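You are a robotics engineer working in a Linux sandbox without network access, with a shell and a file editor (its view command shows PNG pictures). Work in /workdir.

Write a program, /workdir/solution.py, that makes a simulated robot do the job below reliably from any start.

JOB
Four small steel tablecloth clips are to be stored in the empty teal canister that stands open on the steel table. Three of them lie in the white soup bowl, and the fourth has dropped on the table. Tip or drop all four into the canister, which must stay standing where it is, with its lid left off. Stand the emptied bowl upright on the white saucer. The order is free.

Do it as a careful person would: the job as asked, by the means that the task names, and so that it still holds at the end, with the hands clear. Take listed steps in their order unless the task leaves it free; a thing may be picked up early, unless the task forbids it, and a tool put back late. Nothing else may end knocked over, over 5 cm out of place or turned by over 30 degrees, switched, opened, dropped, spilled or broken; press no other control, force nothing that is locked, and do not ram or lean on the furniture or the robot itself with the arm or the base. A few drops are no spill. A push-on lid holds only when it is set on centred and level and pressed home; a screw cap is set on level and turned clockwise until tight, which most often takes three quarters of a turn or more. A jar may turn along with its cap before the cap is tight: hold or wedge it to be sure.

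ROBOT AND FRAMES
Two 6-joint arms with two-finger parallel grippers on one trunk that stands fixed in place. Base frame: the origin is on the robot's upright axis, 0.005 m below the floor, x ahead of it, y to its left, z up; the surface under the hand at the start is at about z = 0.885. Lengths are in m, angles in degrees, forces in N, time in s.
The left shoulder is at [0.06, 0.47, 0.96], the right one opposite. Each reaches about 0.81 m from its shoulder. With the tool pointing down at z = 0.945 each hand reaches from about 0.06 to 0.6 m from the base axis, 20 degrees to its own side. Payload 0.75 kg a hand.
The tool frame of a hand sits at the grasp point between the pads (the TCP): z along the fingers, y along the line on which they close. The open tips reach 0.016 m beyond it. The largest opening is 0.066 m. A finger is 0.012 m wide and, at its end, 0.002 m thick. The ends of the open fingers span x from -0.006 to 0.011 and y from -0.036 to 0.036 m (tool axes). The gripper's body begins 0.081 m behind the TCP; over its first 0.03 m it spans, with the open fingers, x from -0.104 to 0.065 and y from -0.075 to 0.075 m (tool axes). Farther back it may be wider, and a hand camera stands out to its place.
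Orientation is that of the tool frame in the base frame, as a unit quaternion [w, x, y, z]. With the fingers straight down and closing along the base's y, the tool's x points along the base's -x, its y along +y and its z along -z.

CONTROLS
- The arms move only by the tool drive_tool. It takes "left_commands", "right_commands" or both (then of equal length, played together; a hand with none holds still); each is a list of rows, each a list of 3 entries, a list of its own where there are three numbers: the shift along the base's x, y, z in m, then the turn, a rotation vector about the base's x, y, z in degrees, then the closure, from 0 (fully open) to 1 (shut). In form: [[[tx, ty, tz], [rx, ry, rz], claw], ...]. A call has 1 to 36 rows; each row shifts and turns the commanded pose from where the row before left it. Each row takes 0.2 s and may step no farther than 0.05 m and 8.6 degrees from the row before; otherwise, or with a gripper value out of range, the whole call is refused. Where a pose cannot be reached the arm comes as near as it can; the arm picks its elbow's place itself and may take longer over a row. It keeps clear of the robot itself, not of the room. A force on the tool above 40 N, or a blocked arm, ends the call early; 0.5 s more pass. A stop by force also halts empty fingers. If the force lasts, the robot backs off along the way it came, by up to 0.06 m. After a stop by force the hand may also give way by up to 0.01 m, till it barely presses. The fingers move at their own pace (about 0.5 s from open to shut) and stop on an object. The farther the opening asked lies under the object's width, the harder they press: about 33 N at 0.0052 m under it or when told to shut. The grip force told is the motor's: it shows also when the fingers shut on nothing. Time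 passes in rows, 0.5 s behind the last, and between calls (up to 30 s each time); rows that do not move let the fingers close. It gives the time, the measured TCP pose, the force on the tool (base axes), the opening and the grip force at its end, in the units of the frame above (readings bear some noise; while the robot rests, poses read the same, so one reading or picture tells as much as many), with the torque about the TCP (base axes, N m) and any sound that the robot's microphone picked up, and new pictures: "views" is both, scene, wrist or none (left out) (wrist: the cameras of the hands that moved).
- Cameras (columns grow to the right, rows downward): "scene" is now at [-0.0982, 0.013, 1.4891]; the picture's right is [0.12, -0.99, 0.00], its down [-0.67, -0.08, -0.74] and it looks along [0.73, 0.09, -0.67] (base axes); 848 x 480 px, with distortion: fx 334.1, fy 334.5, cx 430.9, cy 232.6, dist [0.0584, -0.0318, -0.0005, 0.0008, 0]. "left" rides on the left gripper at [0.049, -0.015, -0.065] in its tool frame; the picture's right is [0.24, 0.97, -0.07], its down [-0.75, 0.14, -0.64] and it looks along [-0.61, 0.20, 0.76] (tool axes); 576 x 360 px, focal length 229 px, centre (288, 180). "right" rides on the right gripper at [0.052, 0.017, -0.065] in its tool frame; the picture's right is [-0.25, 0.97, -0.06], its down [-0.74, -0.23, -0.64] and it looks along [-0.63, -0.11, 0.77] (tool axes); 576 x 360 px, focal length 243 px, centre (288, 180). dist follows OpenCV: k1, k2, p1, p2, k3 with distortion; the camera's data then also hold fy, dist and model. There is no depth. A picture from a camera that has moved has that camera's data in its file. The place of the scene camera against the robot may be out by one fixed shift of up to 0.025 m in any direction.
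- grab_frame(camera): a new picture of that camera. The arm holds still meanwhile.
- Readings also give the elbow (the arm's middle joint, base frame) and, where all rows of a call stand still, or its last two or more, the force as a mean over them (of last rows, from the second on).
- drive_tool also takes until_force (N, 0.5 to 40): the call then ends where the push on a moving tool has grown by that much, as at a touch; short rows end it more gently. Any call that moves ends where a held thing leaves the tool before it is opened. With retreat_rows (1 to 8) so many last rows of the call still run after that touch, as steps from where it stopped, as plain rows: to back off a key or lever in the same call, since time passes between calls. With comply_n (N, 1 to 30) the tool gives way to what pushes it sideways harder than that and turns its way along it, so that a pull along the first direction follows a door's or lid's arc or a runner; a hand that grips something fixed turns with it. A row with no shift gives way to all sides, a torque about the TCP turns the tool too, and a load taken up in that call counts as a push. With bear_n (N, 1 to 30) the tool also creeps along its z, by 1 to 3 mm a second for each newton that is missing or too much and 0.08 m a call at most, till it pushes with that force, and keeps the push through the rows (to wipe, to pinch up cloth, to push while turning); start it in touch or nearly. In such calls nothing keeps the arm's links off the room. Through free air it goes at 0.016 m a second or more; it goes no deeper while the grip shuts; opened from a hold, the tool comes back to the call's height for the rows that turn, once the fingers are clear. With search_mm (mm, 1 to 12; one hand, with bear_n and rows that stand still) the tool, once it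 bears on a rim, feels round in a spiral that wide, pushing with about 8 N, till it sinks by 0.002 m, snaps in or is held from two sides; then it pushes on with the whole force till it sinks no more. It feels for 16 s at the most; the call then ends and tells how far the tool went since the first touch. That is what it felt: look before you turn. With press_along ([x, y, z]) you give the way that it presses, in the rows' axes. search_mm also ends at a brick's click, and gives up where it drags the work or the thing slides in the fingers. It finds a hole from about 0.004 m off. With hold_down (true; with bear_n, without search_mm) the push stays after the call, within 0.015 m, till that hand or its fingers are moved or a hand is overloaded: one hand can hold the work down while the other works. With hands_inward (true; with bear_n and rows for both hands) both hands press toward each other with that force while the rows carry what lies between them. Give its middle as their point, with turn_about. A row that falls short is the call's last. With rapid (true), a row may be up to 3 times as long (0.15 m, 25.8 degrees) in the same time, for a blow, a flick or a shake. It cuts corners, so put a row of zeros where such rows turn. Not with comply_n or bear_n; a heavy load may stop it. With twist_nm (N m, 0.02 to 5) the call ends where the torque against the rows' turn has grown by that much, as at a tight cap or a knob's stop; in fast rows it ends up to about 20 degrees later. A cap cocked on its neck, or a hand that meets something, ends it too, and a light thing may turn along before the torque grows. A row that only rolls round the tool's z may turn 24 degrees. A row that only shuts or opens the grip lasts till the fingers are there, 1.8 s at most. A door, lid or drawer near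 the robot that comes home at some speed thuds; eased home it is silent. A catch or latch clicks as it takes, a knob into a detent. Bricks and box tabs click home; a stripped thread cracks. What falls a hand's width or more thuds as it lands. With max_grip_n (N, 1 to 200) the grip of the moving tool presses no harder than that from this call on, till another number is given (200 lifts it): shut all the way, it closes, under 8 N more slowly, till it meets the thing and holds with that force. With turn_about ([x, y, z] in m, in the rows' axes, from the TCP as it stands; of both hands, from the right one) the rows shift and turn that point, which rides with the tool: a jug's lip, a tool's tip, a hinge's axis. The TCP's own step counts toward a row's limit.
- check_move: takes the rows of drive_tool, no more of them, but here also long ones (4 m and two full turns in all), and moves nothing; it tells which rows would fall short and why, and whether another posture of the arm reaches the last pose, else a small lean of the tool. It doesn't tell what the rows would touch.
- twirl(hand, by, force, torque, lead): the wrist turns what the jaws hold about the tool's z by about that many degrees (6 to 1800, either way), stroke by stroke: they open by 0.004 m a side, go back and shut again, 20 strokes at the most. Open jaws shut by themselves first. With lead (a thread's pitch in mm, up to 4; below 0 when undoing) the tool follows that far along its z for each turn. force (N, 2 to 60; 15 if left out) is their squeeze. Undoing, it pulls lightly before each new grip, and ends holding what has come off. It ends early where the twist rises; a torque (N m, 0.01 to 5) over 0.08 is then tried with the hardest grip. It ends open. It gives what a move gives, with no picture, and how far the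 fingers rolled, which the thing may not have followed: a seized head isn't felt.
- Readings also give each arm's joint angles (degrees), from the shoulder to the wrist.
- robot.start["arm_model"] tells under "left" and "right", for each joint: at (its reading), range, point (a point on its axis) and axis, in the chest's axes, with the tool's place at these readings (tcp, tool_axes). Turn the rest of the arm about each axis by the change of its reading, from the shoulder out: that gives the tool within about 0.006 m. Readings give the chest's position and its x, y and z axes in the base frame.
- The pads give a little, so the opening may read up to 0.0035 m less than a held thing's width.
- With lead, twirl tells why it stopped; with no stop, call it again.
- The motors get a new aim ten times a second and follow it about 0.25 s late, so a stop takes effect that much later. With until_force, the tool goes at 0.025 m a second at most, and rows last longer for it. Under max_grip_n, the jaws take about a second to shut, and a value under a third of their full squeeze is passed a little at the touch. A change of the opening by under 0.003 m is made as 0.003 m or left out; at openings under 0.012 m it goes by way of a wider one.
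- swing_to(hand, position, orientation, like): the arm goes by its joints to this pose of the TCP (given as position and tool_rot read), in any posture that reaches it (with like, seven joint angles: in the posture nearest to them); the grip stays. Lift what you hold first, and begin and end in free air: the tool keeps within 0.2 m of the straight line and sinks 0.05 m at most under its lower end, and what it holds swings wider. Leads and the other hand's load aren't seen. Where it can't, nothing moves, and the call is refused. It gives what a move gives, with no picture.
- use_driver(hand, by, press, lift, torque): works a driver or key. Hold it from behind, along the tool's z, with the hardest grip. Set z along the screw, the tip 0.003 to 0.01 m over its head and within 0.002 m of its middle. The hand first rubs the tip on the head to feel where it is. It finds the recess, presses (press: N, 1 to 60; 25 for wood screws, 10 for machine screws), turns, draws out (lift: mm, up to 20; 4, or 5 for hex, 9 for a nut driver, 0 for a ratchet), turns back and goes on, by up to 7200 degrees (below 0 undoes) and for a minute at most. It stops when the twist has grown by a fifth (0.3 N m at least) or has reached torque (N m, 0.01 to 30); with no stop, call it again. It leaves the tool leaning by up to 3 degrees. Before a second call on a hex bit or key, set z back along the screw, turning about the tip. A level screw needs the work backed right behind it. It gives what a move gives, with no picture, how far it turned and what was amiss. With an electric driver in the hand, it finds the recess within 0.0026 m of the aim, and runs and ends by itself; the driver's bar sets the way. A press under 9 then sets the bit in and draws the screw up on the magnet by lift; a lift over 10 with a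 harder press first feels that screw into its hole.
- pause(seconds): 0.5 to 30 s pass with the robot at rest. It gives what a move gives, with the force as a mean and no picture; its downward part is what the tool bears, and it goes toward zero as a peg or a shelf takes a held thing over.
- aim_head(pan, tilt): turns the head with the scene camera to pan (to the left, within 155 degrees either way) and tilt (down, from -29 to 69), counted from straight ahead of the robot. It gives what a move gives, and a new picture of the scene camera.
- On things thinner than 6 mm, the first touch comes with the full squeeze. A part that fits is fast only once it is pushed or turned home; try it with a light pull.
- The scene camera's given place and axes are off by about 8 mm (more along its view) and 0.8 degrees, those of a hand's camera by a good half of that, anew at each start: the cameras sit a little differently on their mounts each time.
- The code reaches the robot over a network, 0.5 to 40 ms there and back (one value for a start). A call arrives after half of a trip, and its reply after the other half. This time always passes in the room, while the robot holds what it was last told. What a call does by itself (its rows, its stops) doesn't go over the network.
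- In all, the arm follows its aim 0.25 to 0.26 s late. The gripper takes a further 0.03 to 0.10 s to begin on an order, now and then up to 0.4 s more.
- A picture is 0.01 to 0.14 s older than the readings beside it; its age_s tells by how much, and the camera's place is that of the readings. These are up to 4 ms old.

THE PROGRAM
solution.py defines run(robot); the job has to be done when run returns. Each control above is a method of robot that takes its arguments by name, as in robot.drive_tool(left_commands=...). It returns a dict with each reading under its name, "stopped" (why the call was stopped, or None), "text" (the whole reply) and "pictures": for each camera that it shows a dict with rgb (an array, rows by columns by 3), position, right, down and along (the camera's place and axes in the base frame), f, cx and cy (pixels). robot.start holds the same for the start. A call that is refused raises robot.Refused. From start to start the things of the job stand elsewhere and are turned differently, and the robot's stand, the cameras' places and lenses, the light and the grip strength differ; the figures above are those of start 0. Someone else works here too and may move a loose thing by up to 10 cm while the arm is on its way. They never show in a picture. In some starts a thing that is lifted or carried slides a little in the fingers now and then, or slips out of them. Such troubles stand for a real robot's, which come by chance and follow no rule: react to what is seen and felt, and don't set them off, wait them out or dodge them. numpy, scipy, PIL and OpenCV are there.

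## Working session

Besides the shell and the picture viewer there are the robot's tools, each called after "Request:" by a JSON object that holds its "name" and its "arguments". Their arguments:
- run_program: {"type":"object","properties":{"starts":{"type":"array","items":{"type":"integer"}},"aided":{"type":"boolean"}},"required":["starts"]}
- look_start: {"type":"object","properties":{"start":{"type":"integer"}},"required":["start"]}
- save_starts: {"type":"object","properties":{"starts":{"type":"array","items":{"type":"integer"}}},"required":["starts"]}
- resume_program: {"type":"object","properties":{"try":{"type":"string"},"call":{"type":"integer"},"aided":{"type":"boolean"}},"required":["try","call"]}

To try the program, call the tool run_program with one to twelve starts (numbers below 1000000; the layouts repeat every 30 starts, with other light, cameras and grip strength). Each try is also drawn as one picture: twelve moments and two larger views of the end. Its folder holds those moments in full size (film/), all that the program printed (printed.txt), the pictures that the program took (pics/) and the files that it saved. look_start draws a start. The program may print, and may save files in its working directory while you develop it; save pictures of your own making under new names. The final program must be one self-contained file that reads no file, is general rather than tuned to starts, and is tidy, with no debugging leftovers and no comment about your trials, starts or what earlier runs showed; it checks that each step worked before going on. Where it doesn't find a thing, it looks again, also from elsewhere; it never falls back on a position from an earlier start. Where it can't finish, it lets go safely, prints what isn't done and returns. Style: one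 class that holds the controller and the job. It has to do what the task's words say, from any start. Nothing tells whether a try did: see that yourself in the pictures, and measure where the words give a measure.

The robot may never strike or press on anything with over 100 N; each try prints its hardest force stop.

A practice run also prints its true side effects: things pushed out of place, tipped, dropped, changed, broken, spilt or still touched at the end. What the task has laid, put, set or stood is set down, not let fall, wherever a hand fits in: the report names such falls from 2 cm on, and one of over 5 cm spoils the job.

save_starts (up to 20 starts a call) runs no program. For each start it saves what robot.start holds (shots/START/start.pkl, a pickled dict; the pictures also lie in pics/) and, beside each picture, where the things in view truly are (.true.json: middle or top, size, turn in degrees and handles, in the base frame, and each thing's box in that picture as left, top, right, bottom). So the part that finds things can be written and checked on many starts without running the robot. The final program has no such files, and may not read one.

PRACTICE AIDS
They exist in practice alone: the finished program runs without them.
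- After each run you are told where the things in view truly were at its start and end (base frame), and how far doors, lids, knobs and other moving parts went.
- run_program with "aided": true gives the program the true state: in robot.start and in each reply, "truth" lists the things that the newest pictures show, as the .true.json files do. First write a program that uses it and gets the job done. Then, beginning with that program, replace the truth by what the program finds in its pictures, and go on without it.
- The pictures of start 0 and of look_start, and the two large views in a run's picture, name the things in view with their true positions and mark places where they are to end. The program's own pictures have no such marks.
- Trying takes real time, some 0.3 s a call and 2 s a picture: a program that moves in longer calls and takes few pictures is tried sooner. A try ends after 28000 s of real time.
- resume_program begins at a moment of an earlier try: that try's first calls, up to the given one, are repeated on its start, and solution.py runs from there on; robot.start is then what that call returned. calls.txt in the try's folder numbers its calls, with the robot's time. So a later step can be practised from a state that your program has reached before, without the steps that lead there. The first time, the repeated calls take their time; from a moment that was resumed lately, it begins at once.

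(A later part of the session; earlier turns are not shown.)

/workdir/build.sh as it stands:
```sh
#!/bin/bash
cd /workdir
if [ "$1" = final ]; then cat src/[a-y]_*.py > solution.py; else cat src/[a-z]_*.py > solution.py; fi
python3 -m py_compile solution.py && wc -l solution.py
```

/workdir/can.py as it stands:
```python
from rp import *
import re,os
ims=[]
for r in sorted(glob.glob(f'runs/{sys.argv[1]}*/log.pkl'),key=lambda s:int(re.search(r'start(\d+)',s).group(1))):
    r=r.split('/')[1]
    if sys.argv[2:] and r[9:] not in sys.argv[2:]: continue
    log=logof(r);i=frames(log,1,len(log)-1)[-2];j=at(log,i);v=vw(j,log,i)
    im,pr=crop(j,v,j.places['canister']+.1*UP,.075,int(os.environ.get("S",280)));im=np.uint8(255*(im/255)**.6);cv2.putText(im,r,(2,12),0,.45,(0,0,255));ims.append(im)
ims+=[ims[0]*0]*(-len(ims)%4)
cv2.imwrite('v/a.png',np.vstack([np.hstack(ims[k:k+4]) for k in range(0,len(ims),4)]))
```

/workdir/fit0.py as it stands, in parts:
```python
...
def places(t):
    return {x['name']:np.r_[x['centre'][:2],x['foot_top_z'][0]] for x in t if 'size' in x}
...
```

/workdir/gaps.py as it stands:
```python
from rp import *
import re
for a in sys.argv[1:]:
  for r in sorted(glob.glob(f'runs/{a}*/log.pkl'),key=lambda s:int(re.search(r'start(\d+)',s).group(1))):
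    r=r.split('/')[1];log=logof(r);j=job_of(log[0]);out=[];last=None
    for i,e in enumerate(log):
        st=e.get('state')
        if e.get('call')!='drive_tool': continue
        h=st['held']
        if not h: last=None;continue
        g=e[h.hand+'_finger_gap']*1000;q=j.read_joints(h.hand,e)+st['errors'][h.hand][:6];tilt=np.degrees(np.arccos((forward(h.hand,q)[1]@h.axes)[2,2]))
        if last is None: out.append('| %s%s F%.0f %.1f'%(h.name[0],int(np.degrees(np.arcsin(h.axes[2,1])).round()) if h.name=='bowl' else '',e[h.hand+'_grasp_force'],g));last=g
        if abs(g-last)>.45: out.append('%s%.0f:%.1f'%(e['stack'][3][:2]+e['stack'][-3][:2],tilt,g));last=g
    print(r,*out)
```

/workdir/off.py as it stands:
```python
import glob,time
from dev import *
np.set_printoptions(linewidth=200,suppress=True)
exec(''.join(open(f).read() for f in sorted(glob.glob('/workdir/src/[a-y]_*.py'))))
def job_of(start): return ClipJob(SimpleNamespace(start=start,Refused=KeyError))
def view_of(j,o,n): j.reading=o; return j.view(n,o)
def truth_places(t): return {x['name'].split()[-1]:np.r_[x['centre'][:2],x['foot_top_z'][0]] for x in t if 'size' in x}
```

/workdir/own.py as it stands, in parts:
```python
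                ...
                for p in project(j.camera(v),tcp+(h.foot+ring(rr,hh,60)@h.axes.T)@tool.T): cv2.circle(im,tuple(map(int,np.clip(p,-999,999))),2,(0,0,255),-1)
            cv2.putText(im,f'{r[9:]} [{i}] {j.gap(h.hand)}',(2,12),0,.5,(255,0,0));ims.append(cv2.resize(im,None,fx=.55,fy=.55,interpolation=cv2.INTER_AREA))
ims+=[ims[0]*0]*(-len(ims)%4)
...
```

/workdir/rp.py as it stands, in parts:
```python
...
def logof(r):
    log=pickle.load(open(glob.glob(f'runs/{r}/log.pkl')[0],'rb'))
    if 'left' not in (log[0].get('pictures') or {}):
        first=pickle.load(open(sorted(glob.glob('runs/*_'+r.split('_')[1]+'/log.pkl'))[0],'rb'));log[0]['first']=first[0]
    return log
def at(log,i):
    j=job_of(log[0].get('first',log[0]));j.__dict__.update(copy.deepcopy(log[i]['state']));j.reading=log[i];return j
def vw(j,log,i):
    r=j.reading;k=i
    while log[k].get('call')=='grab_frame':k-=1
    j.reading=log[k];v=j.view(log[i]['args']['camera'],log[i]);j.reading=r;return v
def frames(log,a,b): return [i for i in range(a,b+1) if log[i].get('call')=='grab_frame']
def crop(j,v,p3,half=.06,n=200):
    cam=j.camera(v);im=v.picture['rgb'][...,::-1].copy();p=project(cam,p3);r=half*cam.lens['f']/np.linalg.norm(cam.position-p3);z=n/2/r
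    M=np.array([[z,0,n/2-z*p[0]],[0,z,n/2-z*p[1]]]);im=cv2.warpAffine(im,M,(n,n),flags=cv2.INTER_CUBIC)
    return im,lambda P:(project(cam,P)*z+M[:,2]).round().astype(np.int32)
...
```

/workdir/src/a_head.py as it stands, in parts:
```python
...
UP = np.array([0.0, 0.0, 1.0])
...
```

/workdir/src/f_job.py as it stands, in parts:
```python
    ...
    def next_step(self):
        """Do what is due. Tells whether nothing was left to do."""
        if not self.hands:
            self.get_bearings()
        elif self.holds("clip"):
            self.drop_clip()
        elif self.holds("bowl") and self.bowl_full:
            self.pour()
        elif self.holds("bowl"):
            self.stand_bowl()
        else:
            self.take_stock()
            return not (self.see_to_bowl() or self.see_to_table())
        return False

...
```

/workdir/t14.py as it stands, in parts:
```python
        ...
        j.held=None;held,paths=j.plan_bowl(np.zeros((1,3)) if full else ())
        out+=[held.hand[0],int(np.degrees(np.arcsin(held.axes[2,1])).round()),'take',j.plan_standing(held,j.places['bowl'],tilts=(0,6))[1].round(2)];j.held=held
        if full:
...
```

```bash
cd /workdir && sed -i "s/;j.held=held$/;j.held=held;j.way_back=paths[0]/" t14.py && (python3 t14.py 0.1 0 > /tmp/a0 & python3 t14.py 0.1 1 >/tmp/a1; wait; cat /tmp/a0 /tmp/a1 | grep "RELAY\|no arm\|FAIL"); cat t10.py | head -30
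```

```text
13 saucer [ 0.7  -0.02] r 20 take 0.94 pour 150 180 0.81 RELAY[ 0.35 -0.65] r -20 take 0.93 RELAY[ 0.35 -0.65] r 46 take 0.75 place 0.02
17 bowl [ 0.61 -0.09] r 46 take 0.63 RELAY[ 0.39 -0.04] l 30 take 0.9 pour 40 180 0.88 place 0.88
25 saucer [0.58 0.11] r 20 take 0.94 pour 160 210 0.24 RELAY[ 0.48 -0.15] r 46 take 0.75 place 0.08
28 saucer [0.71 0.11] r 20 take 0.92 RELAY[ 0.35 -0.07] l 38 take 0.79 pour 40 180 0.92 place 0.21
4 canister [0.3  0.21] r 20 take 0.94 RELAY[ 0.29 -0.04] l -30 take 0.92 pour 200 195 0.85 place 0.93
10 saucer [ 0.71 -0.05] r 20 take 0.94 RELAY[ 0.35 -0.07] r 20 take 0.94 RELAY[ 0.35 -0.07] r 20 take 0.94 RELAY[ 0.35 -0.07] r 46 take 0.62 pour 150 195 0.47 RELAY[ 0.35 -0.07] r 20 take 0.94 RELAY[ 0.35 -0.07] r 38 take 0.92 place 0.04
17 bowl [ 0.46 -0.13] r 20 take 0.94 RELAY[ 0.39 -0.04] l 30 take 0.9 pour 40 180 0.88 place 0.88
25 saucer [0.55 0.12] r 20 take 0.94 pour 160 210 0.24 RELAY[ 0.48 -0.15] r 38 take 0.92 place 0.08
28 saucer [0.52 0.09] r 20 take 0.92 RELAY[ 0.35 -0.07] l 30 take 0.89 pour 40 180 0.87 place 0.83
from off import *
import sys
def fake(j,h,q):
    j.reading=dict(j.reading);j.reading[h+'_joint angles']=np.insert(q*SENSE[h],2,0)
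def setup(s):
    d,t=load(s);j=job_of(d);T=truth_places(t);j.places={n:T[n] for n in PROFILE};j.table=T['canister'][2];j.hands=list(SHOULDER)
    for h in SHOULDER: fake(j,h,REST)
    t+=[x for h in SHOULDER for x in json.load(open(f'shots/{s}/pics/000_{h}.true.json'))['things']]
    c=([x for x in t if 'clip' in x['name'] and span(x['centre']-T['bowl'])>.1]+[dict(centre=T['canister']+[.1,.06,.006],yaw=30)])[0]
    ax=turn(2,c['yaw']);mid=c['centre']+ax@[-.0105,-.0054,0]
    clip=SimpleNamespace(foot=np.r_[mid[:2],j.table],middle=mid,axes=ax,face=0,size=1)
    return j,clip
if __name__=='__main__':
  for s in range(30):
    j,clip=setup(s);t0=time.time()
    try:
        held,paths=j.plan_bowl(np.zeros((1,3)))
        r=[j.plan_standing(held,j.places['bowl'],tilts=(0,6))[1],j.plan_placing(held)[1],*j.plan_pour(held,paths[0][0])]
        tilt=np.degrees(np.arccos(min(1,(forward(held.hand,paths[1][-1])[1]@held.axes)[2,2])))
        print(s,held.hand[0],'lean',np.degrees(np.arcsin(held.axes[2,1])).round(),np.round(r,2),'tilt',tilt.round(),'free',[int(freedom(p).min()) for p in paths],round(time.time()-t0,1),end=' | ')
    except RuntimeError as e: print(s,e,end=' | ')
    try:
        h,p,_=j.plan_pinch(clip,j.hands);dp,dr=j.plan_drop(h,FINGERTIP)
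        ax=forward(h,p[-1])[1]
        print(h,'lean',np.degrees(np.arcsin(ax[2,:2])).round(),j.ease(h,p[None],.022).round(2),'drop',np.degrees(np.arccos(-forward(h,dp[-1])[1][2,2]*.99999)).round(),round(dr,2))
    except RuntimeError as e: print(e)
```

```bash
cd /workdir && ./build.sh && python3 -c "import solution" && echo ok
```

```text
1500 solution.py
ok
```

Request:
{"name": "run_program", "arguments": {"starts": [93,94,95,96,97,98,99,100,101,102,103,114]}}

```text
start 93: the program ran to its end; ended at 299 s after 147 calls; force stops 0; side effects: none; picture: runs/020_start93/film.png
truly, at the start (base frame, m): tablecloth clip middle [0.5, -0.273, 0.911], turned -98.0 degrees; canister middle [0.423, -0.073, 0.95], turned -146.0 degrees; tablecloth clip middle [0.493, -0.234, 0.917], turned -133.0 degrees; tablecloth clip middle [0.491, -0.261, 0.898], turned 21.0 degrees; tablecloth clip middle [0.345, 0.109, 0.89], turned -49.0 degrees; soup bowl middle [0.497, -0.259, 0.911], turned -86.0 degrees; saucer middle [0.647, -0.161, 0.891], turned -172.0 degrees; stained napkin middle [0.457, 0.419, 0.884], its own corners [[0.226, 0.507, 0.883], [0.365, 0.189, 0.883], [0.69, 0.33, 0.884], [0.55, 0.653, 0.885]], 99% lying open
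truly, at the end (base frame, m): canister middle [0.423, -0.072, 0.95], turned -146.0 degrees; tablecloth clip middle [0.456, -0.063, 0.908], turned 107.0 degrees; tablecloth clip middle [0.416, -0.095, 0.892], turned -3.0 degrees; tablecloth clip middle [0.428, -0.07, 0.907], turned -71.0 degrees; soup bowl middle [0.654, -0.162, 0.92], turned -131.0 degrees; saucer middle [0.647, -0.161, 0.891], turned -172.0 degrees; stained napkin middle [0.457, 0.419, 0.884], its own corners [[0.226, 0.507, 0.883], [0.365, 0.189, 0.883], [0.69, 0.33, 0.884], [0.55, 0.653, 0.885]], 99% lying open; napkin middle [0.522, -0.548, 0.883], its own corners [[0.339, -0.358, 0.885], [0.336, -0.722, 0.884], [0.696, -0.731, 0.883], [0.699, -0.368, 0.884]], 100% lying open
The bowl stands empty on the saucer, and no clip is to be seen on the table.

start 94: the program ran to its end; ended at 350 s after 176 calls; force stops 3, the hardest at 40 N; side effects: none; picture: runs/020_start94/film.png
truly, at the start (base frame, m): tablecloth clip middle [0.459, -0.136, 0.905], turned -145.0 degrees; canister middle [0.33, 0.112, 0.948], turned 162.0 degrees; tablecloth clip middle [0.478, -0.106, 0.897], turned -63.0 degrees; tablecloth clip middle [0.449, -0.107, 0.895], turned -176.0 degrees; tablecloth clip middle [0.452, 0.206, 0.887], turned 75.0 degrees; soup bowl middle [0.456, -0.107, 0.909], turned -93.0 degrees; saucer middle [0.508, 0.072, 0.888], turned 9.0 degrees; napkin middle [0.448, -0.397, 0.881], its own corners [[0.287, -0.188, 0.882], [0.243, -0.549, 0.881], [0.6, -0.599, 0.881], [0.644, -0.238, 0.882]], 100% lying open; stained napkin middle [0.492, 0.571, 0.881], its own corners [[0.271, 0.684, 0.881], [0.374, 0.353, 0.881], [0.713, 0.456, 0.881], [0.609, 0.794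, 0.882]], 99% lying open
truly, at the end (base frame, m): tablecloth clip middle [0.316, 0.116, 0.891], turned -121.0 degrees; canister middle [0.331, 0.112, 0.948], turned 162.0 degrees; tablecloth clip middle [0.325, 0.129, 0.9], turned -153.0 degrees; tablecloth clip middle [0.319, 0.079, 0.897], turned -164.0 degrees; tablecloth clip middle [0.338, 0.106, 0.903], turned 53.0 degrees; soup bowl middle [0.511, 0.069, 0.918], turned -123.0 degrees; saucer middle [0.508, 0.072, 0.888], turned 9.0 degrees; napkin middle [0.448, -0.397, 0.881], its own corners [[0.287, -0.188, 0.882], [0.243, -0.549, 0.881], [0.6, -0.599, 0.881], [0.644, -0.238, 0.882]], 100% lying open; stained napkin middle [0.492, 0.571, 0.881], its own corners [[0.271, 0.684, 0.881], [0.374, 0.353, 0.881], [0.713, 0.456, 0.881], [0.609, 0.794, 0.882]], 99% lying open
Trying again: stopped in row 3 (right hand): the force on the tool passed its limit at 40 N (the readings are from after the stop); the commanded pose is now the measured one
The bowl stands empty on the saucer, and no clip is to be seen on the table.

start 95: the program ran to its end; ended at 316 s after 156 calls; force stops 0; side effects: none; picture: runs/020_start95/film.png
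truly, at the start (base frame, m): tablecloth clip middle [0.469, 0.028, 0.919], turned -114.0 degrees; canister middle [0.417, 0.255, 0.947], turned 173.0 degrees; tablecloth clip middle [0.492, 0.05, 0.908], turned -57.0 degrees; tablecloth clip middle [0.465, 0.047, 0.894], turned 17.0 degrees; soup bowl middle [0.47, 0.048, 0.908], turned -88.0 degrees; saucer middle [0.633, 0.17, 0.887], turned 10.0 degrees; napkin middle [0.486, -0.243, 0.88], its own corners [[0.309, -0.047, 0.881], [0.295, -0.411, 0.88], [0.655, -0.431, 0.88], [0.669, -0.067, 0.88]], 100% lying open
truly, at the end (base frame, m): tablecloth clip middle [0.402, 0.249, 0.89], turned 59.0 degrees; canister middle [0.416, 0.254, 0.947], turned 173.0 degrees; tablecloth clip middle [0.403, 0.261, 0.901], turned -97.0 degrees; tablecloth clip middle [0.44, 0.25, 0.891], turned -129.0 degrees; tablecloth clip middle [0.413, 0.255, 0.904], turned -75.0 degrees; soup bowl middle [0.635, 0.168, 0.917], turned -114.0 degrees; saucer middle [0.633, 0.17, 0.887], turned 10.0 degrees; lid middle [0.596, 0.432, 0.901], turned -88.0 degrees; napkin middle [0.486, -0.243, 0.88], its own corners [[0.309, -0.047, 0.881], [0.295, -0.411, 0.88], [0.655, -0.431, 0.88], [0.669, -0.067, 0.88]], 100% lying open; stained napkin middle [0.451, 0.726, 0.88], its own corners [[0.221, 0.82, 0.88], [0.351, 0.499, 0.88], [0.68, 0.63, 0.88], [0.55, 0.958, 0.881]], 99% lying open
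The bowl stands empty on the saucer, and no clip is to be seen on the table.

start 96: the program ran to its end; ended at 316 s after 154 calls; force stops 0; side effects: none; picture: runs/020_start96/film.png
truly, at the start (base frame, m): tablecloth clip middle [0.453, -0.33, 0.924], turned -125.0 degrees; canister middle [0.347, -0.157, 0.956], turned 152.0 degrees; tablecloth clip middle [0.487, -0.317, 0.916], turned -59.0 degrees; tablecloth clip middle [0.461, -0.326, 0.903], turned -135.0 degrees; tablecloth clip middle [0.514, -0.052, 0.895], turned -176.0 degrees; soup bowl middle [0.459, -0.313, 0.917], turned -95.0 degrees; saucer middle [0.627, -0.249, 0.896], turned -109.0 degrees; stained napkin middle [0.525, 0.363, 0.889], its own corners [[0.31, 0.486, 0.889], [0.398, 0.15, 0.889], [0.741, 0.239, 0.889], [0.653, 0.58, 0.89]], 99% lying open
truly, at the end (base frame, m): canister middle [0.347, -0.157, 0.956], turned 152.0 degrees; soup bowl middle [0.63, -0.249, 0.926], turned -36.0 degrees; saucer middle [0.627, -0.249, 0.896], turned -109.0 degrees; napkin middle [0.437, -0.602, 0.889], its own corners [[0.286, -0.386, 0.89], [0.226, -0.745, 0.889], [0.581, -0.81, 0.889], [0.641, -0.452, 0.889]], 100% lying open; stained napkin middle [0.525, 0.363, 0.889], its own corners [[0.31, 0.486, 0.889], [0.398, 0.15, 0.889], [0.741, 0.239, 0.889], [0.653, 0.58, 0.89]], 99% lying open
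The bowl stands empty on the saucer, and no clip is to be seen on the table.

start 97: the program ran to its end; ended at 290 s after 148 calls; force stops 0; side effects: none; picture: runs/020_start97/film.png
truly, at the start (base frame, m): tablecloth clip middle [0.47, -0.253, 0.89], turned -108.0 degrees; canister middle [0.448, -0.053, 0.943], turned 166.0 degrees; tablecloth clip middle [0.448, -0.248, 0.901], turned -59.0 degrees; tablecloth clip middle [0.476, -0.222, 0.89], turned 3.0 degrees; tablecloth clip middle [0.398, 0.078, 0.882], turned -10.0 degrees; soup bowl middle [0.461, -0.238, 0.905], turned -95.0 degrees; saucer middle [0.636, -0.125, 0.884], turned -7.0 degrees; stained napkin middle [0.531, 0.437, 0.877], its own corners [[0.316, 0.561, 0.877], [0.402, 0.225, 0.877], [0.746, 0.312, 0.877], [0.659, 0.654, 0.878]], 99% lying open; napkin middle [0.439, -0.528, 0.876], its own corners [[0.289, -0.311, 0.878], [0.228, -0.669, 0.877], [0.582, -0.736, 0.877], [0.643, -0.378, 0.877]], 100% lying open
truly, at the end (base frame, m): canister middle [0.447, -0.053, 0.943], turned 165.0 degrees; soup bowl middle [0.639, -0.121, 0.914], turned -129.0 degrees; saucer middle [0.636, -0.125, 0.884], turned -7.0 degrees; napkin middle [0.439, -0.528, 0.876], its own corners [[0.289, -0.311, 0.878], [0.228, -0.669, 0.877], [0.582, -0.736, 0.877], [0.643, -0.378, 0.877]], 100% lying open; stained napkin middle [0.531, 0.437, 0.877], its own corners [[0.316, 0.561, 0.877], [0.402, 0.225, 0.877], [0.746, 0.312, 0.877], [0.659, 0.654, 0.878]], 99% lying open
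The bowl stands empty on the saucer, and no clip is to be seen on the table.

start 98: the program ran to its end; ended at 295 s after 150 calls; force stops 0; side effects: none; picture: runs/020_start98/film.png
truly, at the start (base frame, m): tablecloth clip middle [0.462, -0.196, 0.92], turned -122.0 degrees; canister middle [0.333, -0.024, 0.952], turned -172.0 degrees; tablecloth clip middle [0.49, -0.174, 0.912], turned -60.0 degrees; tablecloth clip middle [0.46, -0.177, 0.899], turned 48.0 degrees; tablecloth clip middle [0.426, 0.105, 0.891], turned 110.0 degrees; soup bowl middle [0.466, -0.177, 0.913], turned -93.0 degrees; saucer middle [0.642, -0.166, 0.892], turned 0.0 degrees; stained napkin middle [0.505, 0.501, 0.885], its own corners [[0.284, 0.614, 0.885], [0.386, 0.283, 0.885], [0.726, 0.385, 0.885], [0.623, 0.723, 0.886]], 99% lying open; napkin middle [0.457, -0.467, 0.885], its own corners [[0.297, -0.258, 0.886], [0.252, -0.618, 0.885], [0.609, -0.669, 0.885], [0.654, -0.308, 0.886]], 100% lying open
truly, at the end (base frame, m): tablecloth clip middle [0.317, -0.011, 0.895], turned 48.0 degrees; canister middle [0.333, -0.025, 0.952], turned -172.0 degrees; tablecloth clip middle [0.339, -0.06, 0.895], turned -131.0 degrees; tablecloth clip middle [0.336, -0.009, 0.895], turned -103.0 degrees; tablecloth clip middle [0.349, -0.023, 0.904], turned -155.0 degrees; soup bowl middle [0.646, -0.167, 0.922], turned -75.0 degrees; saucer middle [0.642, -0.166, 0.892], turned 0.0 degrees; napkin middle [0.457, -0.467, 0.885], its own corners [[0.297, -0.258, 0.886], [0.252, -0.618, 0.885], [0.609, -0.669, 0.885], [0.654, -0.308, 0.886]], 100% lying open; stained napkin middle [0.505, 0.501, 0.885], its own corners [[0.284, 0.614, 0.885], [0.386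, 0.283, 0.885], [0.726, 0.385, 0.885], [0.623, 0.723, 0.886]], 99% lying open
truly, parts that move: iron heat dial turns from 0 (shut) to 270 (open) degrees: 0 at the start, 0 to 0 on the way, 0 at the end
The bowl stands empty on the saucer, and no clip is to be seen on the table.

start 99: the program ran to its end; ended at 304 s after 148 calls; force stops 0; side effects: none; picture: runs/020_start99/film.png
truly, at the start (base frame, m): tablecloth clip middle [0.535, 0.112, 0.917], turned -119.0 degrees; canister middle [0.404, 0.271, 0.948], turned 94.0 degrees; tablecloth clip middle [0.562, 0.132, 0.909], turned -65.0 degrees; tablecloth clip middle [0.534, 0.131, 0.895], turned 51.0 degrees; tablecloth clip middle [0.518, 0.397, 0.887], turned 61.0 degrees; soup bowl middle [0.54, 0.13, 0.91], turned -95.0 degrees; saucer middle [0.72, 0.253, 0.889], turned -87.0 degrees
truly, at the end (base frame, m): tablecloth clip middle [0.401, 0.303, 0.891], turned 138.0 degrees; canister middle [0.403, 0.27, 0.948], turned 93.0 degrees; tablecloth clip middle [0.405, 0.277, 0.905], turned -10.0 degrees; tablecloth clip middle [0.415, 0.293, 0.901], turned -20.0 degrees; tablecloth clip middle [0.396, 0.239, 0.893], turned -48.0 degrees; soup bowl middle [0.725, 0.254, 0.919], turned -132.0 degrees; saucer middle [0.72, 0.253, 0.889], turned -87.0 degrees
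The bowl stands empty on the saucer, and no clip is to be seen on the table.

start 100: the program ran to its end; ended at 326 s after 155 calls; force stops 0; side effects: none; picture: runs/020_start100/film.png
truly, at the start (base frame, m): tablecloth clip middle [0.514, -0.198, 0.906], turned 168.0 degrees; canister middle [0.378, 0.102, 0.956], turned -85.0 degrees; tablecloth clip middle [0.502, -0.165, 0.915], turned -52.0 degrees; tablecloth clip middle [0.516, -0.165, 0.903], turned 20.0 degrees; tablecloth clip middle [0.494, 0.111, 0.895], turned 97.0 degrees; soup bowl middle [0.511, -0.176, 0.917], turned -87.0 degrees; saucer middle [0.659, -0.134, 0.896], turned 178.0 degrees; stained napkin middle [0.475, 0.502, 0.889], its own corners [[0.243, 0.591, 0.889], [0.381, 0.272, 0.889], [0.707, 0.411, 0.889], [0.568, 0.736, 0.89]], 99% lying open; napkin middle [0.533, -0.466, 0.889], its own corners [[0.351, -0.275, 0.89], [0.346, -0.638, 0.889], [0.706, -0.65, 0.889], [0.712, -0.286, 0.889]], 100% lying open
truly, at the end (base frame, m): tablecloth clip middle [0.411, 0.087, 0.917], turned 156.0 degrees; canister middle [0.377, 0.103, 0.956], turned -85.0 degrees; tablecloth clip middle [0.347, 0.122, 0.912], turned -122.0 degrees; tablecloth clip middle [0.386, 0.095, 0.899], turned -132.0 degrees; tablecloth clip middle [0.375, 0.112, 0.908], turned -21.0 degrees; soup bowl middle [0.663, -0.135, 0.926], turned 173.0 degrees; saucer middle [0.659, -0.134, 0.896], turned 178.0 degrees; stained napkin middle [0.475, 0.502, 0.889], its own corners [[0.243, 0.591, 0.889], [0.381, 0.272, 0.889], [0.707, 0.411, 0.889], [0.568, 0.736, 0.89]], 99% lying open; napkin middle [0.533, -0.466, 0.889], its own corners [[0.351, -0.275, 0.89], [0.346, -0.638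, 0.889], [0.706, -0.65, 0.889], [0.712, -0.286, 0.889]], 100% lying open
The bowl stands empty on the saucer, and no clip is to be seen on the table.

start 101: the program ran to its end; ended at 838 s after 453 calls; force stops 0; side effects: none; picture: runs/020_start101/film.png
truly, at the start (base frame, m): tablecloth clip middle [0.504, -0.278, 0.89], turned -94.0 degrees; canister middle [0.392, -0.068, 0.943], turned 155.0 degrees; tablecloth clip middle [0.498, -0.256, 0.902], turned -54.0 degrees; tablecloth clip middle [0.5, -0.248, 0.89], turned 21.0 degrees; tablecloth clip middle [0.451, 0.083, 0.882], turned -91.0 degrees; soup bowl middle [0.491, -0.266, 0.905], turned -86.0 degrees; saucer middle [0.659, -0.178, 0.884], turned -2.0 degrees; stained napkin middle [0.451, 0.412, 0.877], its own corners [[0.218, 0.499, 0.877], [0.358, 0.182, 0.877], [0.683, 0.323, 0.877], [0.542, 0.647, 0.878]], 99% lying open
truly, at the end (base frame, m): canister middle [0.392, -0.067, 0.943], turned 155.0 degrees; tablecloth clip middle [0.411, -0.068, 0.895], turned 146.0 degrees; tablecloth clip middle [0.371, -0.072, 0.895], turned 48.0 degrees; soup bowl middle [0.662, -0.177, 0.914], turned -159.0 degrees; saucer middle [0.659, -0.177, 0.884], turned -2.0 degrees; stained napkin middle [0.451, 0.412, 0.877], its own corners [[0.218, 0.499, 0.877], [0.358, 0.182, 0.877], [0.683, 0.323, 0.877], [0.542, 0.647, 0.878]], 99% lying open; napkin middle [0.517, -0.555, 0.876], its own corners [[0.333, -0.365, 0.878], [0.331, -0.729, 0.877], [0.691, -0.738, 0.877], [0.694, -0.374, 0.877]], 100% lying open
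Trying again: the bowl slipped out of the fingers
The bowl stands empty on the saucer, and no clip is to be seen on the table.

start 102: the program ran to its end; ended at 315 s after 154 calls; force stops 0; side effects: none; picture: runs/020_start102/film.png
truly, at the start (base frame, m): tablecloth clip middle [0.485, 0.019, 0.915], turned -135.0 degrees; canister middle [0.402, 0.195, 0.95], turned -69.0 degrees; tablecloth clip middle [0.501, 0.059, 0.912], turned -28.0 degrees; tablecloth clip middle [0.474, 0.048, 0.898], turned 67.0 degrees; tablecloth clip middle [0.463, 0.308, 0.89], turned -122.0 degrees; soup bowl middle [0.48, 0.048, 0.912], turned -89.0 degrees; saucer middle [0.635, 0.173, 0.891], turned 9.0 degrees; napkin middle [0.488, -0.242, 0.883], its own corners [[0.316, -0.042, 0.885], [0.293, -0.405, 0.884], [0.652, -0.434, 0.884], [0.675, -0.072, 0.884]], 100% lying open
truly, at the end (base frame, m): tablecloth clip middle [0.404, 0.173, 0.892], turned 19.0 degrees; canister middle [0.402, 0.196, 0.95], turned -69.0 degrees; tablecloth clip middle [0.378, 0.209, 0.892], turned 62.0 degrees; tablecloth clip middle [0.421, 0.223, 0.904], turned 106.0 degrees; tablecloth clip middle [0.442, 0.19, 0.926], turned 2.0 degrees; soup bowl middle [0.637, 0.174, 0.921], turned -64.0 degrees; saucer middle [0.635, 0.173, 0.891], turned 9.0 degrees; lid middle [0.616, 0.43, 0.905], turned -89.0 degrees; napkin middle [0.488, -0.242, 0.883], its own corners [[0.316, -0.042, 0.885], [0.293, -0.405, 0.884], [0.652, -0.434, 0.884], [0.675, -0.072, 0.884]], 100% lying open; stained napkin middle [0.478, 0.727, 0.884], its own corners [[0.251, 0.827, 0.884], [0.372, 0.503, 0.884], [0.705, 0.625, 0.884], [0.583, 0.956, 0.885]], 99% lying open
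The bowl stands empty on the saucer, and no clip is to be seen on the table.

start 103: the program ran to its end; ended at 282 s after 145 calls; force stops 0; side effects: none; picture: runs/020_start103/film.png
truly, at the start (base frame, m): tablecloth clip middle [0.468, -0.171, 0.9], turned -148.0 degrees; canister middle [0.32, -0.021, 0.939], turned -55.0 degrees; tablecloth clip middle [0.494, -0.14, 0.891], turned -60.0 degrees; tablecloth clip middle [0.463, -0.14, 0.887], turned -80.0 degrees; tablecloth clip middle [0.392, 0.262, 0.879], turned 173.0 degrees; soup bowl middle [0.469, -0.14, 0.901], turned -90.0 degrees; saucer middle [0.638, -0.092, 0.88], turned 175.0 degrees; stained napkin middle [0.479, 0.539, 0.873], its own corners [[0.254, 0.642, 0.873], [0.37, 0.316, 0.873], [0.704, 0.432, 0.873], [0.588, 0.765, 0.874]], 99% lying open; napkin middle [0.473, -0.431, 0.872], its own corners [[0.304, -0.228, 0.874], [0.274, -0.591, 0.873], [0.633, -0.626, 0.873], [0.662, -0.264, 0.873]], 100% lying open
truly, at the end (base frame, m): canister middle [0.32, -0.019, 0.939], turned -55.0 degrees; tablecloth clip middle [0.324, -0.043, 0.907], turned -158.0 degrees; soup bowl middle [0.641, -0.092, 0.91], turned -177.0 degrees; saucer middle [0.638, -0.092, 0.88], turned 175.0 degrees; napkin middle [0.473, -0.431, 0.872], its own corners [[0.304, -0.228, 0.874], [0.274, -0.591, 0.873], [0.633, -0.626, 0.873], [0.662, -0.264, 0.873]], 100% lying open; stained napkin middle [0.479, 0.539, 0.873], its own corners [[0.254, 0.642, 0.873], [0.37, 0.316, 0.873], [0.704, 0.432, 0.873], [0.588, 0.765, 0.874]], 99% lying open
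The bowl stands empty on the saucer, and no clip is to be seen on the table.

start 114: the program ran to its end; ended at 376 s after 197 calls; force stops 0; side effects: none; picture: runs/020_start114/film.png
truly, at the start (base frame, m): tablecloth clip middle [0.545, -0.297, 0.916], turned -109.0 degrees; canister middle [0.422, -0.08, 0.946], turned 2.0 degrees; tablecloth clip middle [0.567, -0.275, 0.907], turned -56.0 degrees; tablecloth clip middle [0.54, -0.279, 0.893], turned 51.0 degrees; tablecloth clip middle [0.357, 0.023, 0.885], turned 45.0 degrees; soup bowl middle [0.545, -0.278, 0.907], turned -84.0 degrees; saucer middle [0.703, -0.175, 0.886], turned 15.0 degrees; stained napkin middle [0.484, 0.399, 0.879], its own corners [[0.25, 0.479, 0.879], [0.399, 0.166, 0.879], [0.72, 0.317, 0.879], [0.569, 0.636, 0.88]], 99% lying open
truly, at the end (base frame, m): tablecloth clip middle [0.447, -0.095, 0.887], turned 58.0 degrees; canister middle [0.422, -0.079, 0.946], turned 2.0 degrees; tablecloth clip middle [0.404, -0.08, 0.889], turned 101.0 degrees; tablecloth clip middle [0.431, -0.057, 0.903], turned -70.0 degrees; soup bowl middle [0.708, -0.176, 0.916], turned 175.0 degrees; saucer middle [0.703, -0.175, 0.886], turned 15.0 degrees; stained napkin middle [0.484, 0.399, 0.879], its own corners [[0.25, 0.479, 0.879], [0.399, 0.166, 0.879], [0.72, 0.317, 0.879], [0.569, 0.636, 0.88]], 99% lying open; napkin middle [0.578, -0.566, 0.879], its own corners [[0.39, -0.382, 0.88], [0.398, -0.746, 0.879], [0.758, -0.744, 0.879], [0.75, -0.38, 0.88]], 100% lying open
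Trying again: the bowl has slid or the canister has been moved
The bowl stands empty on the saucer, and no clip is to be seen on the table.
```

```bash
cd /workdir; python3 rep.py 020; python3 gaps.py 020; python3 aud.py 020 | grep -v drop_clip; python3 can.py 020 93 96 97 101 103 114
```

```text
020_start93 t 299 Fmax 28 cal ['scene:0.9820,left:0.9196,right:0.9707'] conf .50 | hold 6 4 6 6 5 | thuds pour
020_start94 t 349 Fmax 37 cal ['scene:0.9772,left:0.9551,right:0.9498'] conf .47 | hold 4 5 8 4 5 2 | thuds pour pour
     [69]   X drive RuntimeError('stopped in row 3 (right hand): the force on the tool passed its limit at 40 N (the readings are from after the stop); the commanded pose is n
     [70]   X drive RuntimeError('stopped in row 4 (right hand): the force on the tool passed its limit at 40 N (the readings are from after the stop); the commanded pose is n
     [71]   X drive RuntimeError('stopped in row 5 (right hand): the force on the tool passed its limit at 40 N (the readings are from after the stop); the commanded pose is n
020_start95 t 316 Fmax 29 cal ['scene:0.9658,left:0.9749,right:0.9558'] conf .45 - | hold 7 7 11 9 2 | thuds pour
020_start96 t 316 Fmax 34 cal ['scene:0.9865,left:0.9684,right:0.9540'] conf .41 - | hold 12 4 7 7 2 | thuds pour drop_clip
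020_start97 t 289 Fmax 29 cal ['scene:0.9860,left:0.9709,right:0.9687'] conf .40 | hold 6 4 9 8 4 | thuds pour
020_start98 t 294 Fmax 31 cal ['scene:0.9778,left:0.9714,right:0.9275'] conf .44 .16 | hold 7 1 5 8 9 | thuds pour drop_clip
020_start99 t 303 Fmax 30 cal ['scene:0.9829,left:0.9387,right:0.9772'] conf .53 | hold 9 9 4 2 3 | thuds pour
020_start100 t 325 Fmax 35 cal ['scene:0.9730,left:0.8193,right:0.9394'] conf .41 .15 - | hold 5 3 2 1 6 | thuds pour drop_clip
020_start101 t 837 Fmax 32 cal ['scene:0.9957,left:0.9740,right:0.9806'] conf .45 | hold 7 13 13 12 2 6 2 8 7 8 8 8 8 5 3 29 20 8 7 7 7 7 21 16 21 19 5 4 6 3 3 | thuds pour pour
     [307]   X drive RuntimeError('the bowl slipped out of the fingers')
020_start102 t 314 Fmax 34 cal ['scene:0.9822,left:0.9109,right:0.9341'] conf .47 - | hold 7 0 4 4 1 | thuds pour pour drop_clip
020_start103 t 282 Fmax 33 cal ['scene:0.9778,left:0.9420,right:0.9419'] conf .35 .16 | hold 1 1 7 11 2 | thuds pour drop_clip
020_start114 t 376 Fmax 29 cal ['scene:0.9786,left:0.9556,right:0.9437'] conf .49 | hold 11 5 28 28 5 3 2 4 4 5 | thuds pour
     [66]   X pour RuntimeError('the bowl has slid or the canister has been moved')
020_start93 | b30 F20 5.9 | c F20 1.1
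020_start94 | b-38 F24 7.9 | b-20 F24 6.3 | c F24 1.0
020_start95 | b-30 F34 4.2 | c F33 0.9
020_start96 | b-20 F32 3.9 | c F33 0.8
020_start97 | b30 F33 6.6 popo50:5.9 | c F33 0.7
020_start98 | b-20 F33 4.9 popo135:4.4 sttr0:3.9 | c F33 0.8
020_start99 | b-38 F33 4.8 | c F33 0.8
020_start100 | b46 F33 7.8 | c F33 0.7
020_start101 | b20 F34 3.9 | b-38 F33 7.4 popo65:6.6 popo1:5.1 | b-38 F33 7.4 | b38 F33 5.5 | b38 F33 4.3 | b38 F0 11.7 segl2:0.0 | b46 F33 5.1 | b46 F33 7.8 | c F33 0.8
020_start102 | b20 F33 5.9 | c F33 1.1
020_start103 | b30 F28 7.0 | c F29 1.1
020_start114 | b38 F33 5.6 | b38 F33 6.6 | c F33 1.0
020_start100
  [69] right can 0.007 ball 9 room 0.007 ['pour']
  [71] right can 0.007 ball 9 room 0.007 ['pour']
  [72] right can 0.006 ball 9 room 0.006 ['pour']
020_start101
  [228] right can 0.024 ball 17 room 0.011 ['pour', 'hand_over', 'set_down', 'lower', 'glide']
020_start102

020_start103

020_start114
  [167] right can 0.020 ball 9 room 0.010 ['see_to_table', 'take_clip', 'glide']
020_start93

020_start94
  [66] right can 0.004 ball 10 room 0.004 ['pour']
  [68] right can -0.007 ball 10 room -0.007 ['pour']
  [69] right can 0.001 ball 10 room 0.001 ['pour']
  [70] right can 0.007 ball 10 room 0.007 ['pour', 'hand_over', 'carry', 'travel']
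  [71] right can 0.003 ball 10 room 0.003 ['pour', 'hand_over', 'carry', 'travel']
020_start95
020_start96
020_start97

020_start98
  [68] right can 0.010 ball 10 room 0.010 ['pour']
  [69] right can 0.010 ball 10 room 0.010 ['pour']
020_start99
```

View /workdir/v/a.png

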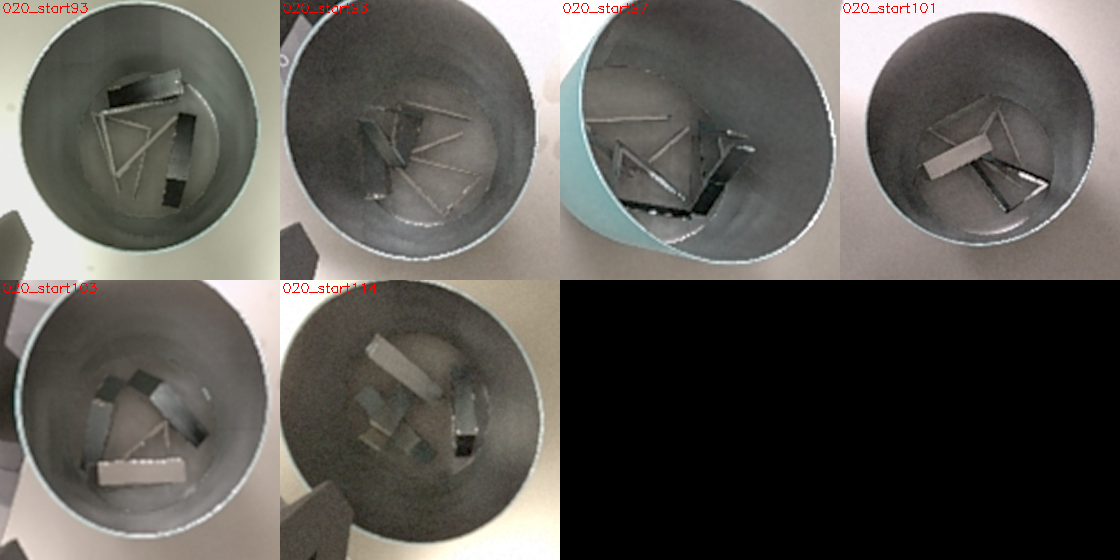

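```bash
cd /workdir && grep -v "drive\|grip (\|fit \|follow\|is_poor False" runs/020_start101/trace.txt | cut -c1-140 | head -110; sed -n '/> pour/,+45p' runs/020_start94/trace.txt | cut -c1-160 | head -48
```

```text
[0] > get_bearings
[34]    calibrate {scene:0.9957,left:0.9740,right:0.9806} 1.7s
[40]    look_into arr(1736, 3) 0.2s
[40] > take_bowl
[40]    plan_bowl [<hand=right foot=[0.02, 0.041, 0.055]>,[arr(3, 6),arr(3, 6),arr(10, 6)]] 0.2s
[55]    check_hold 0.0077 0.7s
[55] > pour
[59]    check_hold 0.0136 0.8s
[64]    check_hold 0.0131 0.7s
[69]    ! None ['heard: thud']
[75]    check_hold 0.0123 0.8s
[75] > stand_bowl
[79]    check_hold 0.0026 0.8s
[95]    look_into arr(831, 3) 0.2s
[95] > take_bowl
[95]    plan_bowl [<hand=right foot=[0.036, -0.041, 0.046]>,[arr(3, 6),arr(3, 6),arr(10, 6)]] 0.1s
[109]    check_hold 0.0067 0.8s
[109] > pour
[113]    check_hold 0.0025 0.7s
[119]    check_hold 0.0089 0.8s
[129]    check_hold 0.0070 0.8s
[129] > stand_bowl
[133]    check_hold 0.0081 0.8s
[148]    look_into arr(1071, 3) 0.2s
[148] > take_bowl
[148]    plan_bowl [<hand=right foot=[0.036, -0.041, 0.046]>,[arr(3, 6),arr(3, 6),arr(10, 6)]] 0.1s
[161]    check_hold 0.0086 0.7s
[161] > pour
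[165]    check_hold 0.0080 0.8s
[171]    check_hold 0.0089 0.8s
[181]    check_hold 0.0058 0.7s
[181] > stand_bowl
[185]    check_hold 0.0038 0.7s
[200]    look_into arr(886, 3) 0.2s
[200] > take_bowl
[200]    plan_bowl [<hand=right foot=[0.036, 0.041, 0.046]>,[arr(3, 6),arr(3, 6),arr(10, 6)]] 0.1s
[215]    check_hold 0.0294 0.8s
[215] > pour
[215]    hold_is_poor True 0.0s
[215]    hold_is_poor True 0.0s
[215] > hand_over
[219]    check_hold 0.0206 0.7s
[223]    check_hold 0.0082 0.7s
[239]    look_into arr(1377, 3) 0.2s
[239] > take_bowl
[239]    plan_bowl [<hand=right foot=[0.036, 0.041, 0.046]>,[arr(3, 6),arr(3, 6),arr(10, 6)]] 0.1s
[252]    check_hold 0.0073 0.8s
[252] > pour
[256]    check_hold 0.0073 0.8s
[262]    check_hold 0.0072 0.8s
[272]    check_hold 0.0076 0.7s
[272] > stand_bowl
[276]    check_hold 0.0211 0.8s
[280]    check_hold 0.0166 0.7s
[295]    look_into arr(860, 3) 0.2s
[295] > take_bowl
[295]    plan_bowl [<hand=right foot=[0.036, 0.041, 0.046]>,[arr(3, 6),arr(3, 6),arr(10, 6)]] 0.1s
[307]    ! stopped in row 1 (right hand): the held thing left the tool; the commanded pose is now the measured one []
[307]   X take_bowl RuntimeError('the bowl slipped out of the fingers')
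[307] > let_go
[317]    look_into arr(1207, 3) 0.2s
[317] > take_bowl
[317]    plan_bowl [<hand=right foot=[0.042, 0.041, 0.041]>,[arr(3, 6),arr(3, 6),arr(10, 6)]] 0.1s
[330]    check_hold 0.0216 0.7s
[330] > pour
[330]    hold_is_poor True 0.0s
[330]    hold_is_poor True 0.0s
[330] > hand_over
[334]    check_hold 0.0191 0.7s
[349]    look_into arr(926, 3) 0.2s
[349] > take_bowl
[349]    plan_bowl [<hand=right foot=[0.042, 0.041, 0.041]>,[arr(3, 6),arr(3, 6),arr(10, 6)]] 0.1s
[362]    check_hold 0.0053 0.7s
[362] > pour
[366]    check_hold 0.0045 0.7s
[372]    check_hold 0.0065 0.7s
[375]    ! None ['heard: thud']
[382]    check_hold 0.0038 0.8s
[382] > stand_bowl
[386]    check_hold 0.0033 0.8s
[401]    look_into [] 0.2s
[411]    clip <foot=[0.448, 0.097, 0.876] face=0.0000 yaw=270.0000 score=0.3879>
[411]    clip <foot=[0.753, -0.321, 0.876] face=1.0000 yaw=84.0000 score=0.2379>
[411]    clip <foot=[0.456, -0.049, 0.876] face=2.0000 yaw=81.0000 score=0.2130>
[411]    search_table [<foot=[0.448, 0.097, 0.876] face=0.0000 yaw=270.0000 score=0.3879>,<foot=[0.753, -0.321, 0.876] face=1.0000 yaw=84.00
[411] > confirm_clip
[415]    clip <foot=[0.447, 0.096, 0.876] face=0.0000 yaw=270.0000 score=0.4506>
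[415] > take_clip
[415]    plan_pinch [left,arr(3, 6),0.0220] 0.0s
[427] > drop_clip
[449]    clip <foot=[0.716, 0.332, 0.876] face=1.0000 yaw=-3.0000 score=0.1541>
[449]    clip <foot=[0.688, -0.251, 0.876] face=1.0000 yaw=159.0000 score=0.1681>
[449]    search_table [] 2.1s
[453]    look_into arr(445, 3) 0.2s
[51] > pour
[51]    hold_is_poor False 0.0s
[52]     drive travel right err [-2.7  0.4 -3.2] [ 0.3  0.1  0.4 -0.2 -0.3  0.4] h 0.211 gap 0.0079 F 21
[55]    check_hold 0.0052 0.8s
[55]    fit canister [scene,left] <foot=[0.332, 0.114, 0.879] in_view=110 support=0.9273>
[55]    follow 0.0001 0.0s
[55]    hold_is_poor False 0.0s
[56]     drive settle right err [0.8 0.6 2.2] [-0.1  0.  -0.3  0.2  0.1  0.1] h 0.201 gap 0.0079 F 6
[57]     drive pour right err [ 0.6 -1.   0.1] [ 0.  -0.3  0.3 -0.4 -0.2  0.2] h 0.225 gap 0.0079 F 28
[58]     drive pour right err [-1.8  0.3  0.2] [ 0.2 -0.2  0.4  0.1 -0.4 -0.1] h 0.239 gap 0.0079 F 27
[61]    check_hold 0.0082 0.7s
[61]    fit canister [scene,left] <foot=[0.332, 0.114, 0.879] in_view=124 support=0.9435>
[61]    follow 0.0000 0.0s
[61]    hold_is_poor False 0.0s
[62]     drive settle right err [ 0.7  0.4 -2. ] [-0.1  0.5 -0.7 -0.1  0.6 -0.1] h 0.239 gap 0.0079 F 34
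[63]     drive pour right err [ 0.4 -1.3  0.1] [-0.1 -0.6  1.1  0.2 -0.4 -0.2] h 0.248 gap 0.0079 F 30
[64]    ! None ['heard: thud']
[64]     drive pour right err [-0.7  0.9  3.6] [ 0.1  0.1 -0.7  0.1 -0.1 -0. ] h 0.257 gap 0.0079 F 11
[65]    ! None ['heard: thud']
[65]     drive pour right err [-0.2 -1.9  4.3] [-0.1 -0.4 -0.   0.   0.2 -0.3] h 0.259 gap 0.0079 F 4
[66]     drive pour right err [ 1.6  0.2 -7.8] [-0.1  0.9 -0.1  0.3  0.5  0.6] h 0.240 gap 0.0076 F 10
[67]     drive settle right err [ 0.5 -0.7  3. ] [-0.1 -0.3  0.  -0.  -0.1 -0. ] h 0.251 gap 0.0076 F 37
[68]     drive pour right err [-0.8  2.5 -4.8] [ 0.2  0.9 -1.  -0.2 -0.1  0.4] h 0.232 gap 0.0076 F 18
[69]    ! stopped in row 3 (right hand): the force on the tool passed its limit at 40 N (the readings are from after the stop); the commanded pose is now the me
[69]   X drive RuntimeError('stopped in row 3 (right hand): the force on the tool passed its limit at 40 N (the readings are from after the stop); the commanded
[69]   X pour RuntimeError('stopped in row 3 (right hand): the force on the tool passed its limit at 40 N (the readings are from after the stop); the commanded 
[69] > pour
[69]    hold_is_poor False 0.0s
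[69] > hand_over
[70]    ! stopped in row 4 (right hand): the force on the tool passed its limit at 40 N (the readings are from after the stop); the commanded pose is now the me
[70]   X drive RuntimeError('stopped in row 4 (right hand): the force on the tool passed its limit at 40 N (the readings are from after the stop); the commanded
[71]    ! stopped in row 5 (right hand): the force on the tool passed its limit at 40 N (the readings are from after the stop); the commanded pose is now the me
[71]   X drive RuntimeError('stopped in row 5 (right hand): the force on the tool passed its limit at 40 N (the readings are from after the stop); the commanded
[76]     drive travel right err [ 0.1  0.1 -1.2] [ 0.1 -0.   0.2 -0.  -0.4  0. ] h 0.122 gap 0.0076 F 18
[79]    check_hold 0.0047 0.8s
[79]    follow 0 0.0s
[80]     drive travel right err [0.3 0.2 0. ] [-0.   0.1 -0.2 -0.1  0.2  0.1] h 0.119 gap 0.0076 F 18
[81]     drive glide right err [-2.1 -0.3 -0.9] [ 0.2 -0.   0.2 -0.1  0.1  0.3] h 0.068 gap 0.0076 F 15
[82]     drive glide right err [0.3 1.5 0.8] [ 0.1  0.2 -0.4 -0.1  0.2 -0.3] h 0.045 gap 0.0076 F 4
[83]     drive glide right err [0.5 2.4 6.5] [-0.  -0.5 -0.2  0.8  0.1 -0.5] h 0.044 gap 0.0079 F 14
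[84]    grip ('right', 0.0189) 0.0188 0.0
[85]    grip ('right', 0.0298) 0.0297 0.0
[86]     drive glide right err [ 0.7 -3.  -6.7] [-0.1  0.3  0.6 -0.5 -0.6 -0. ] h 0.094 gap 0.0297 F 10
[87]     drive travel left err [ 6.   2.6 -1.1] [ 0.7  1.1 -0.7 -0.1 -0.2  0.3] h 0.322 gap 0.066 F 13
[87]    grip ('left', 0.066) 0.066 0.0
[88]     drive travel right err [ 0.  -0.4  1.4] [-0.4  0.1 -0.4  0.4  0.2 -0.7] h 0.324 gap 0.0297 F 10
```

```bash
cd /workdir && cat > bowls.py <<'E'
from rp import *
ims=[]
for r in sys.argv[1:]:
    log=logof(r)
    for i in frames(log,1,len(log)-1):
        if 'look_into' in log[i]['stack'] and 'see_to_bowl' in log[i]['stack'] and log[i]['args']['camera']!='scene':
            j=at(log,i);im,pr=crop(j,vw(j,log,i),j.places['bowl']+.04*UP,.09,260);cv2.putText(im,f'{r[9:]} [{i}]',(2,12),0,.45,(0,0,255));ims.append(im)
ims+=[ims[0]*0]*(-len(ims)%5)
cv2.imwrite('v/a.png',np.vstack([np.hstack(ims[k:k+5]) for k in range(0,len(ims),5)]))
E
python3 bowls.py 020_start101
```

```text
(no output)
```

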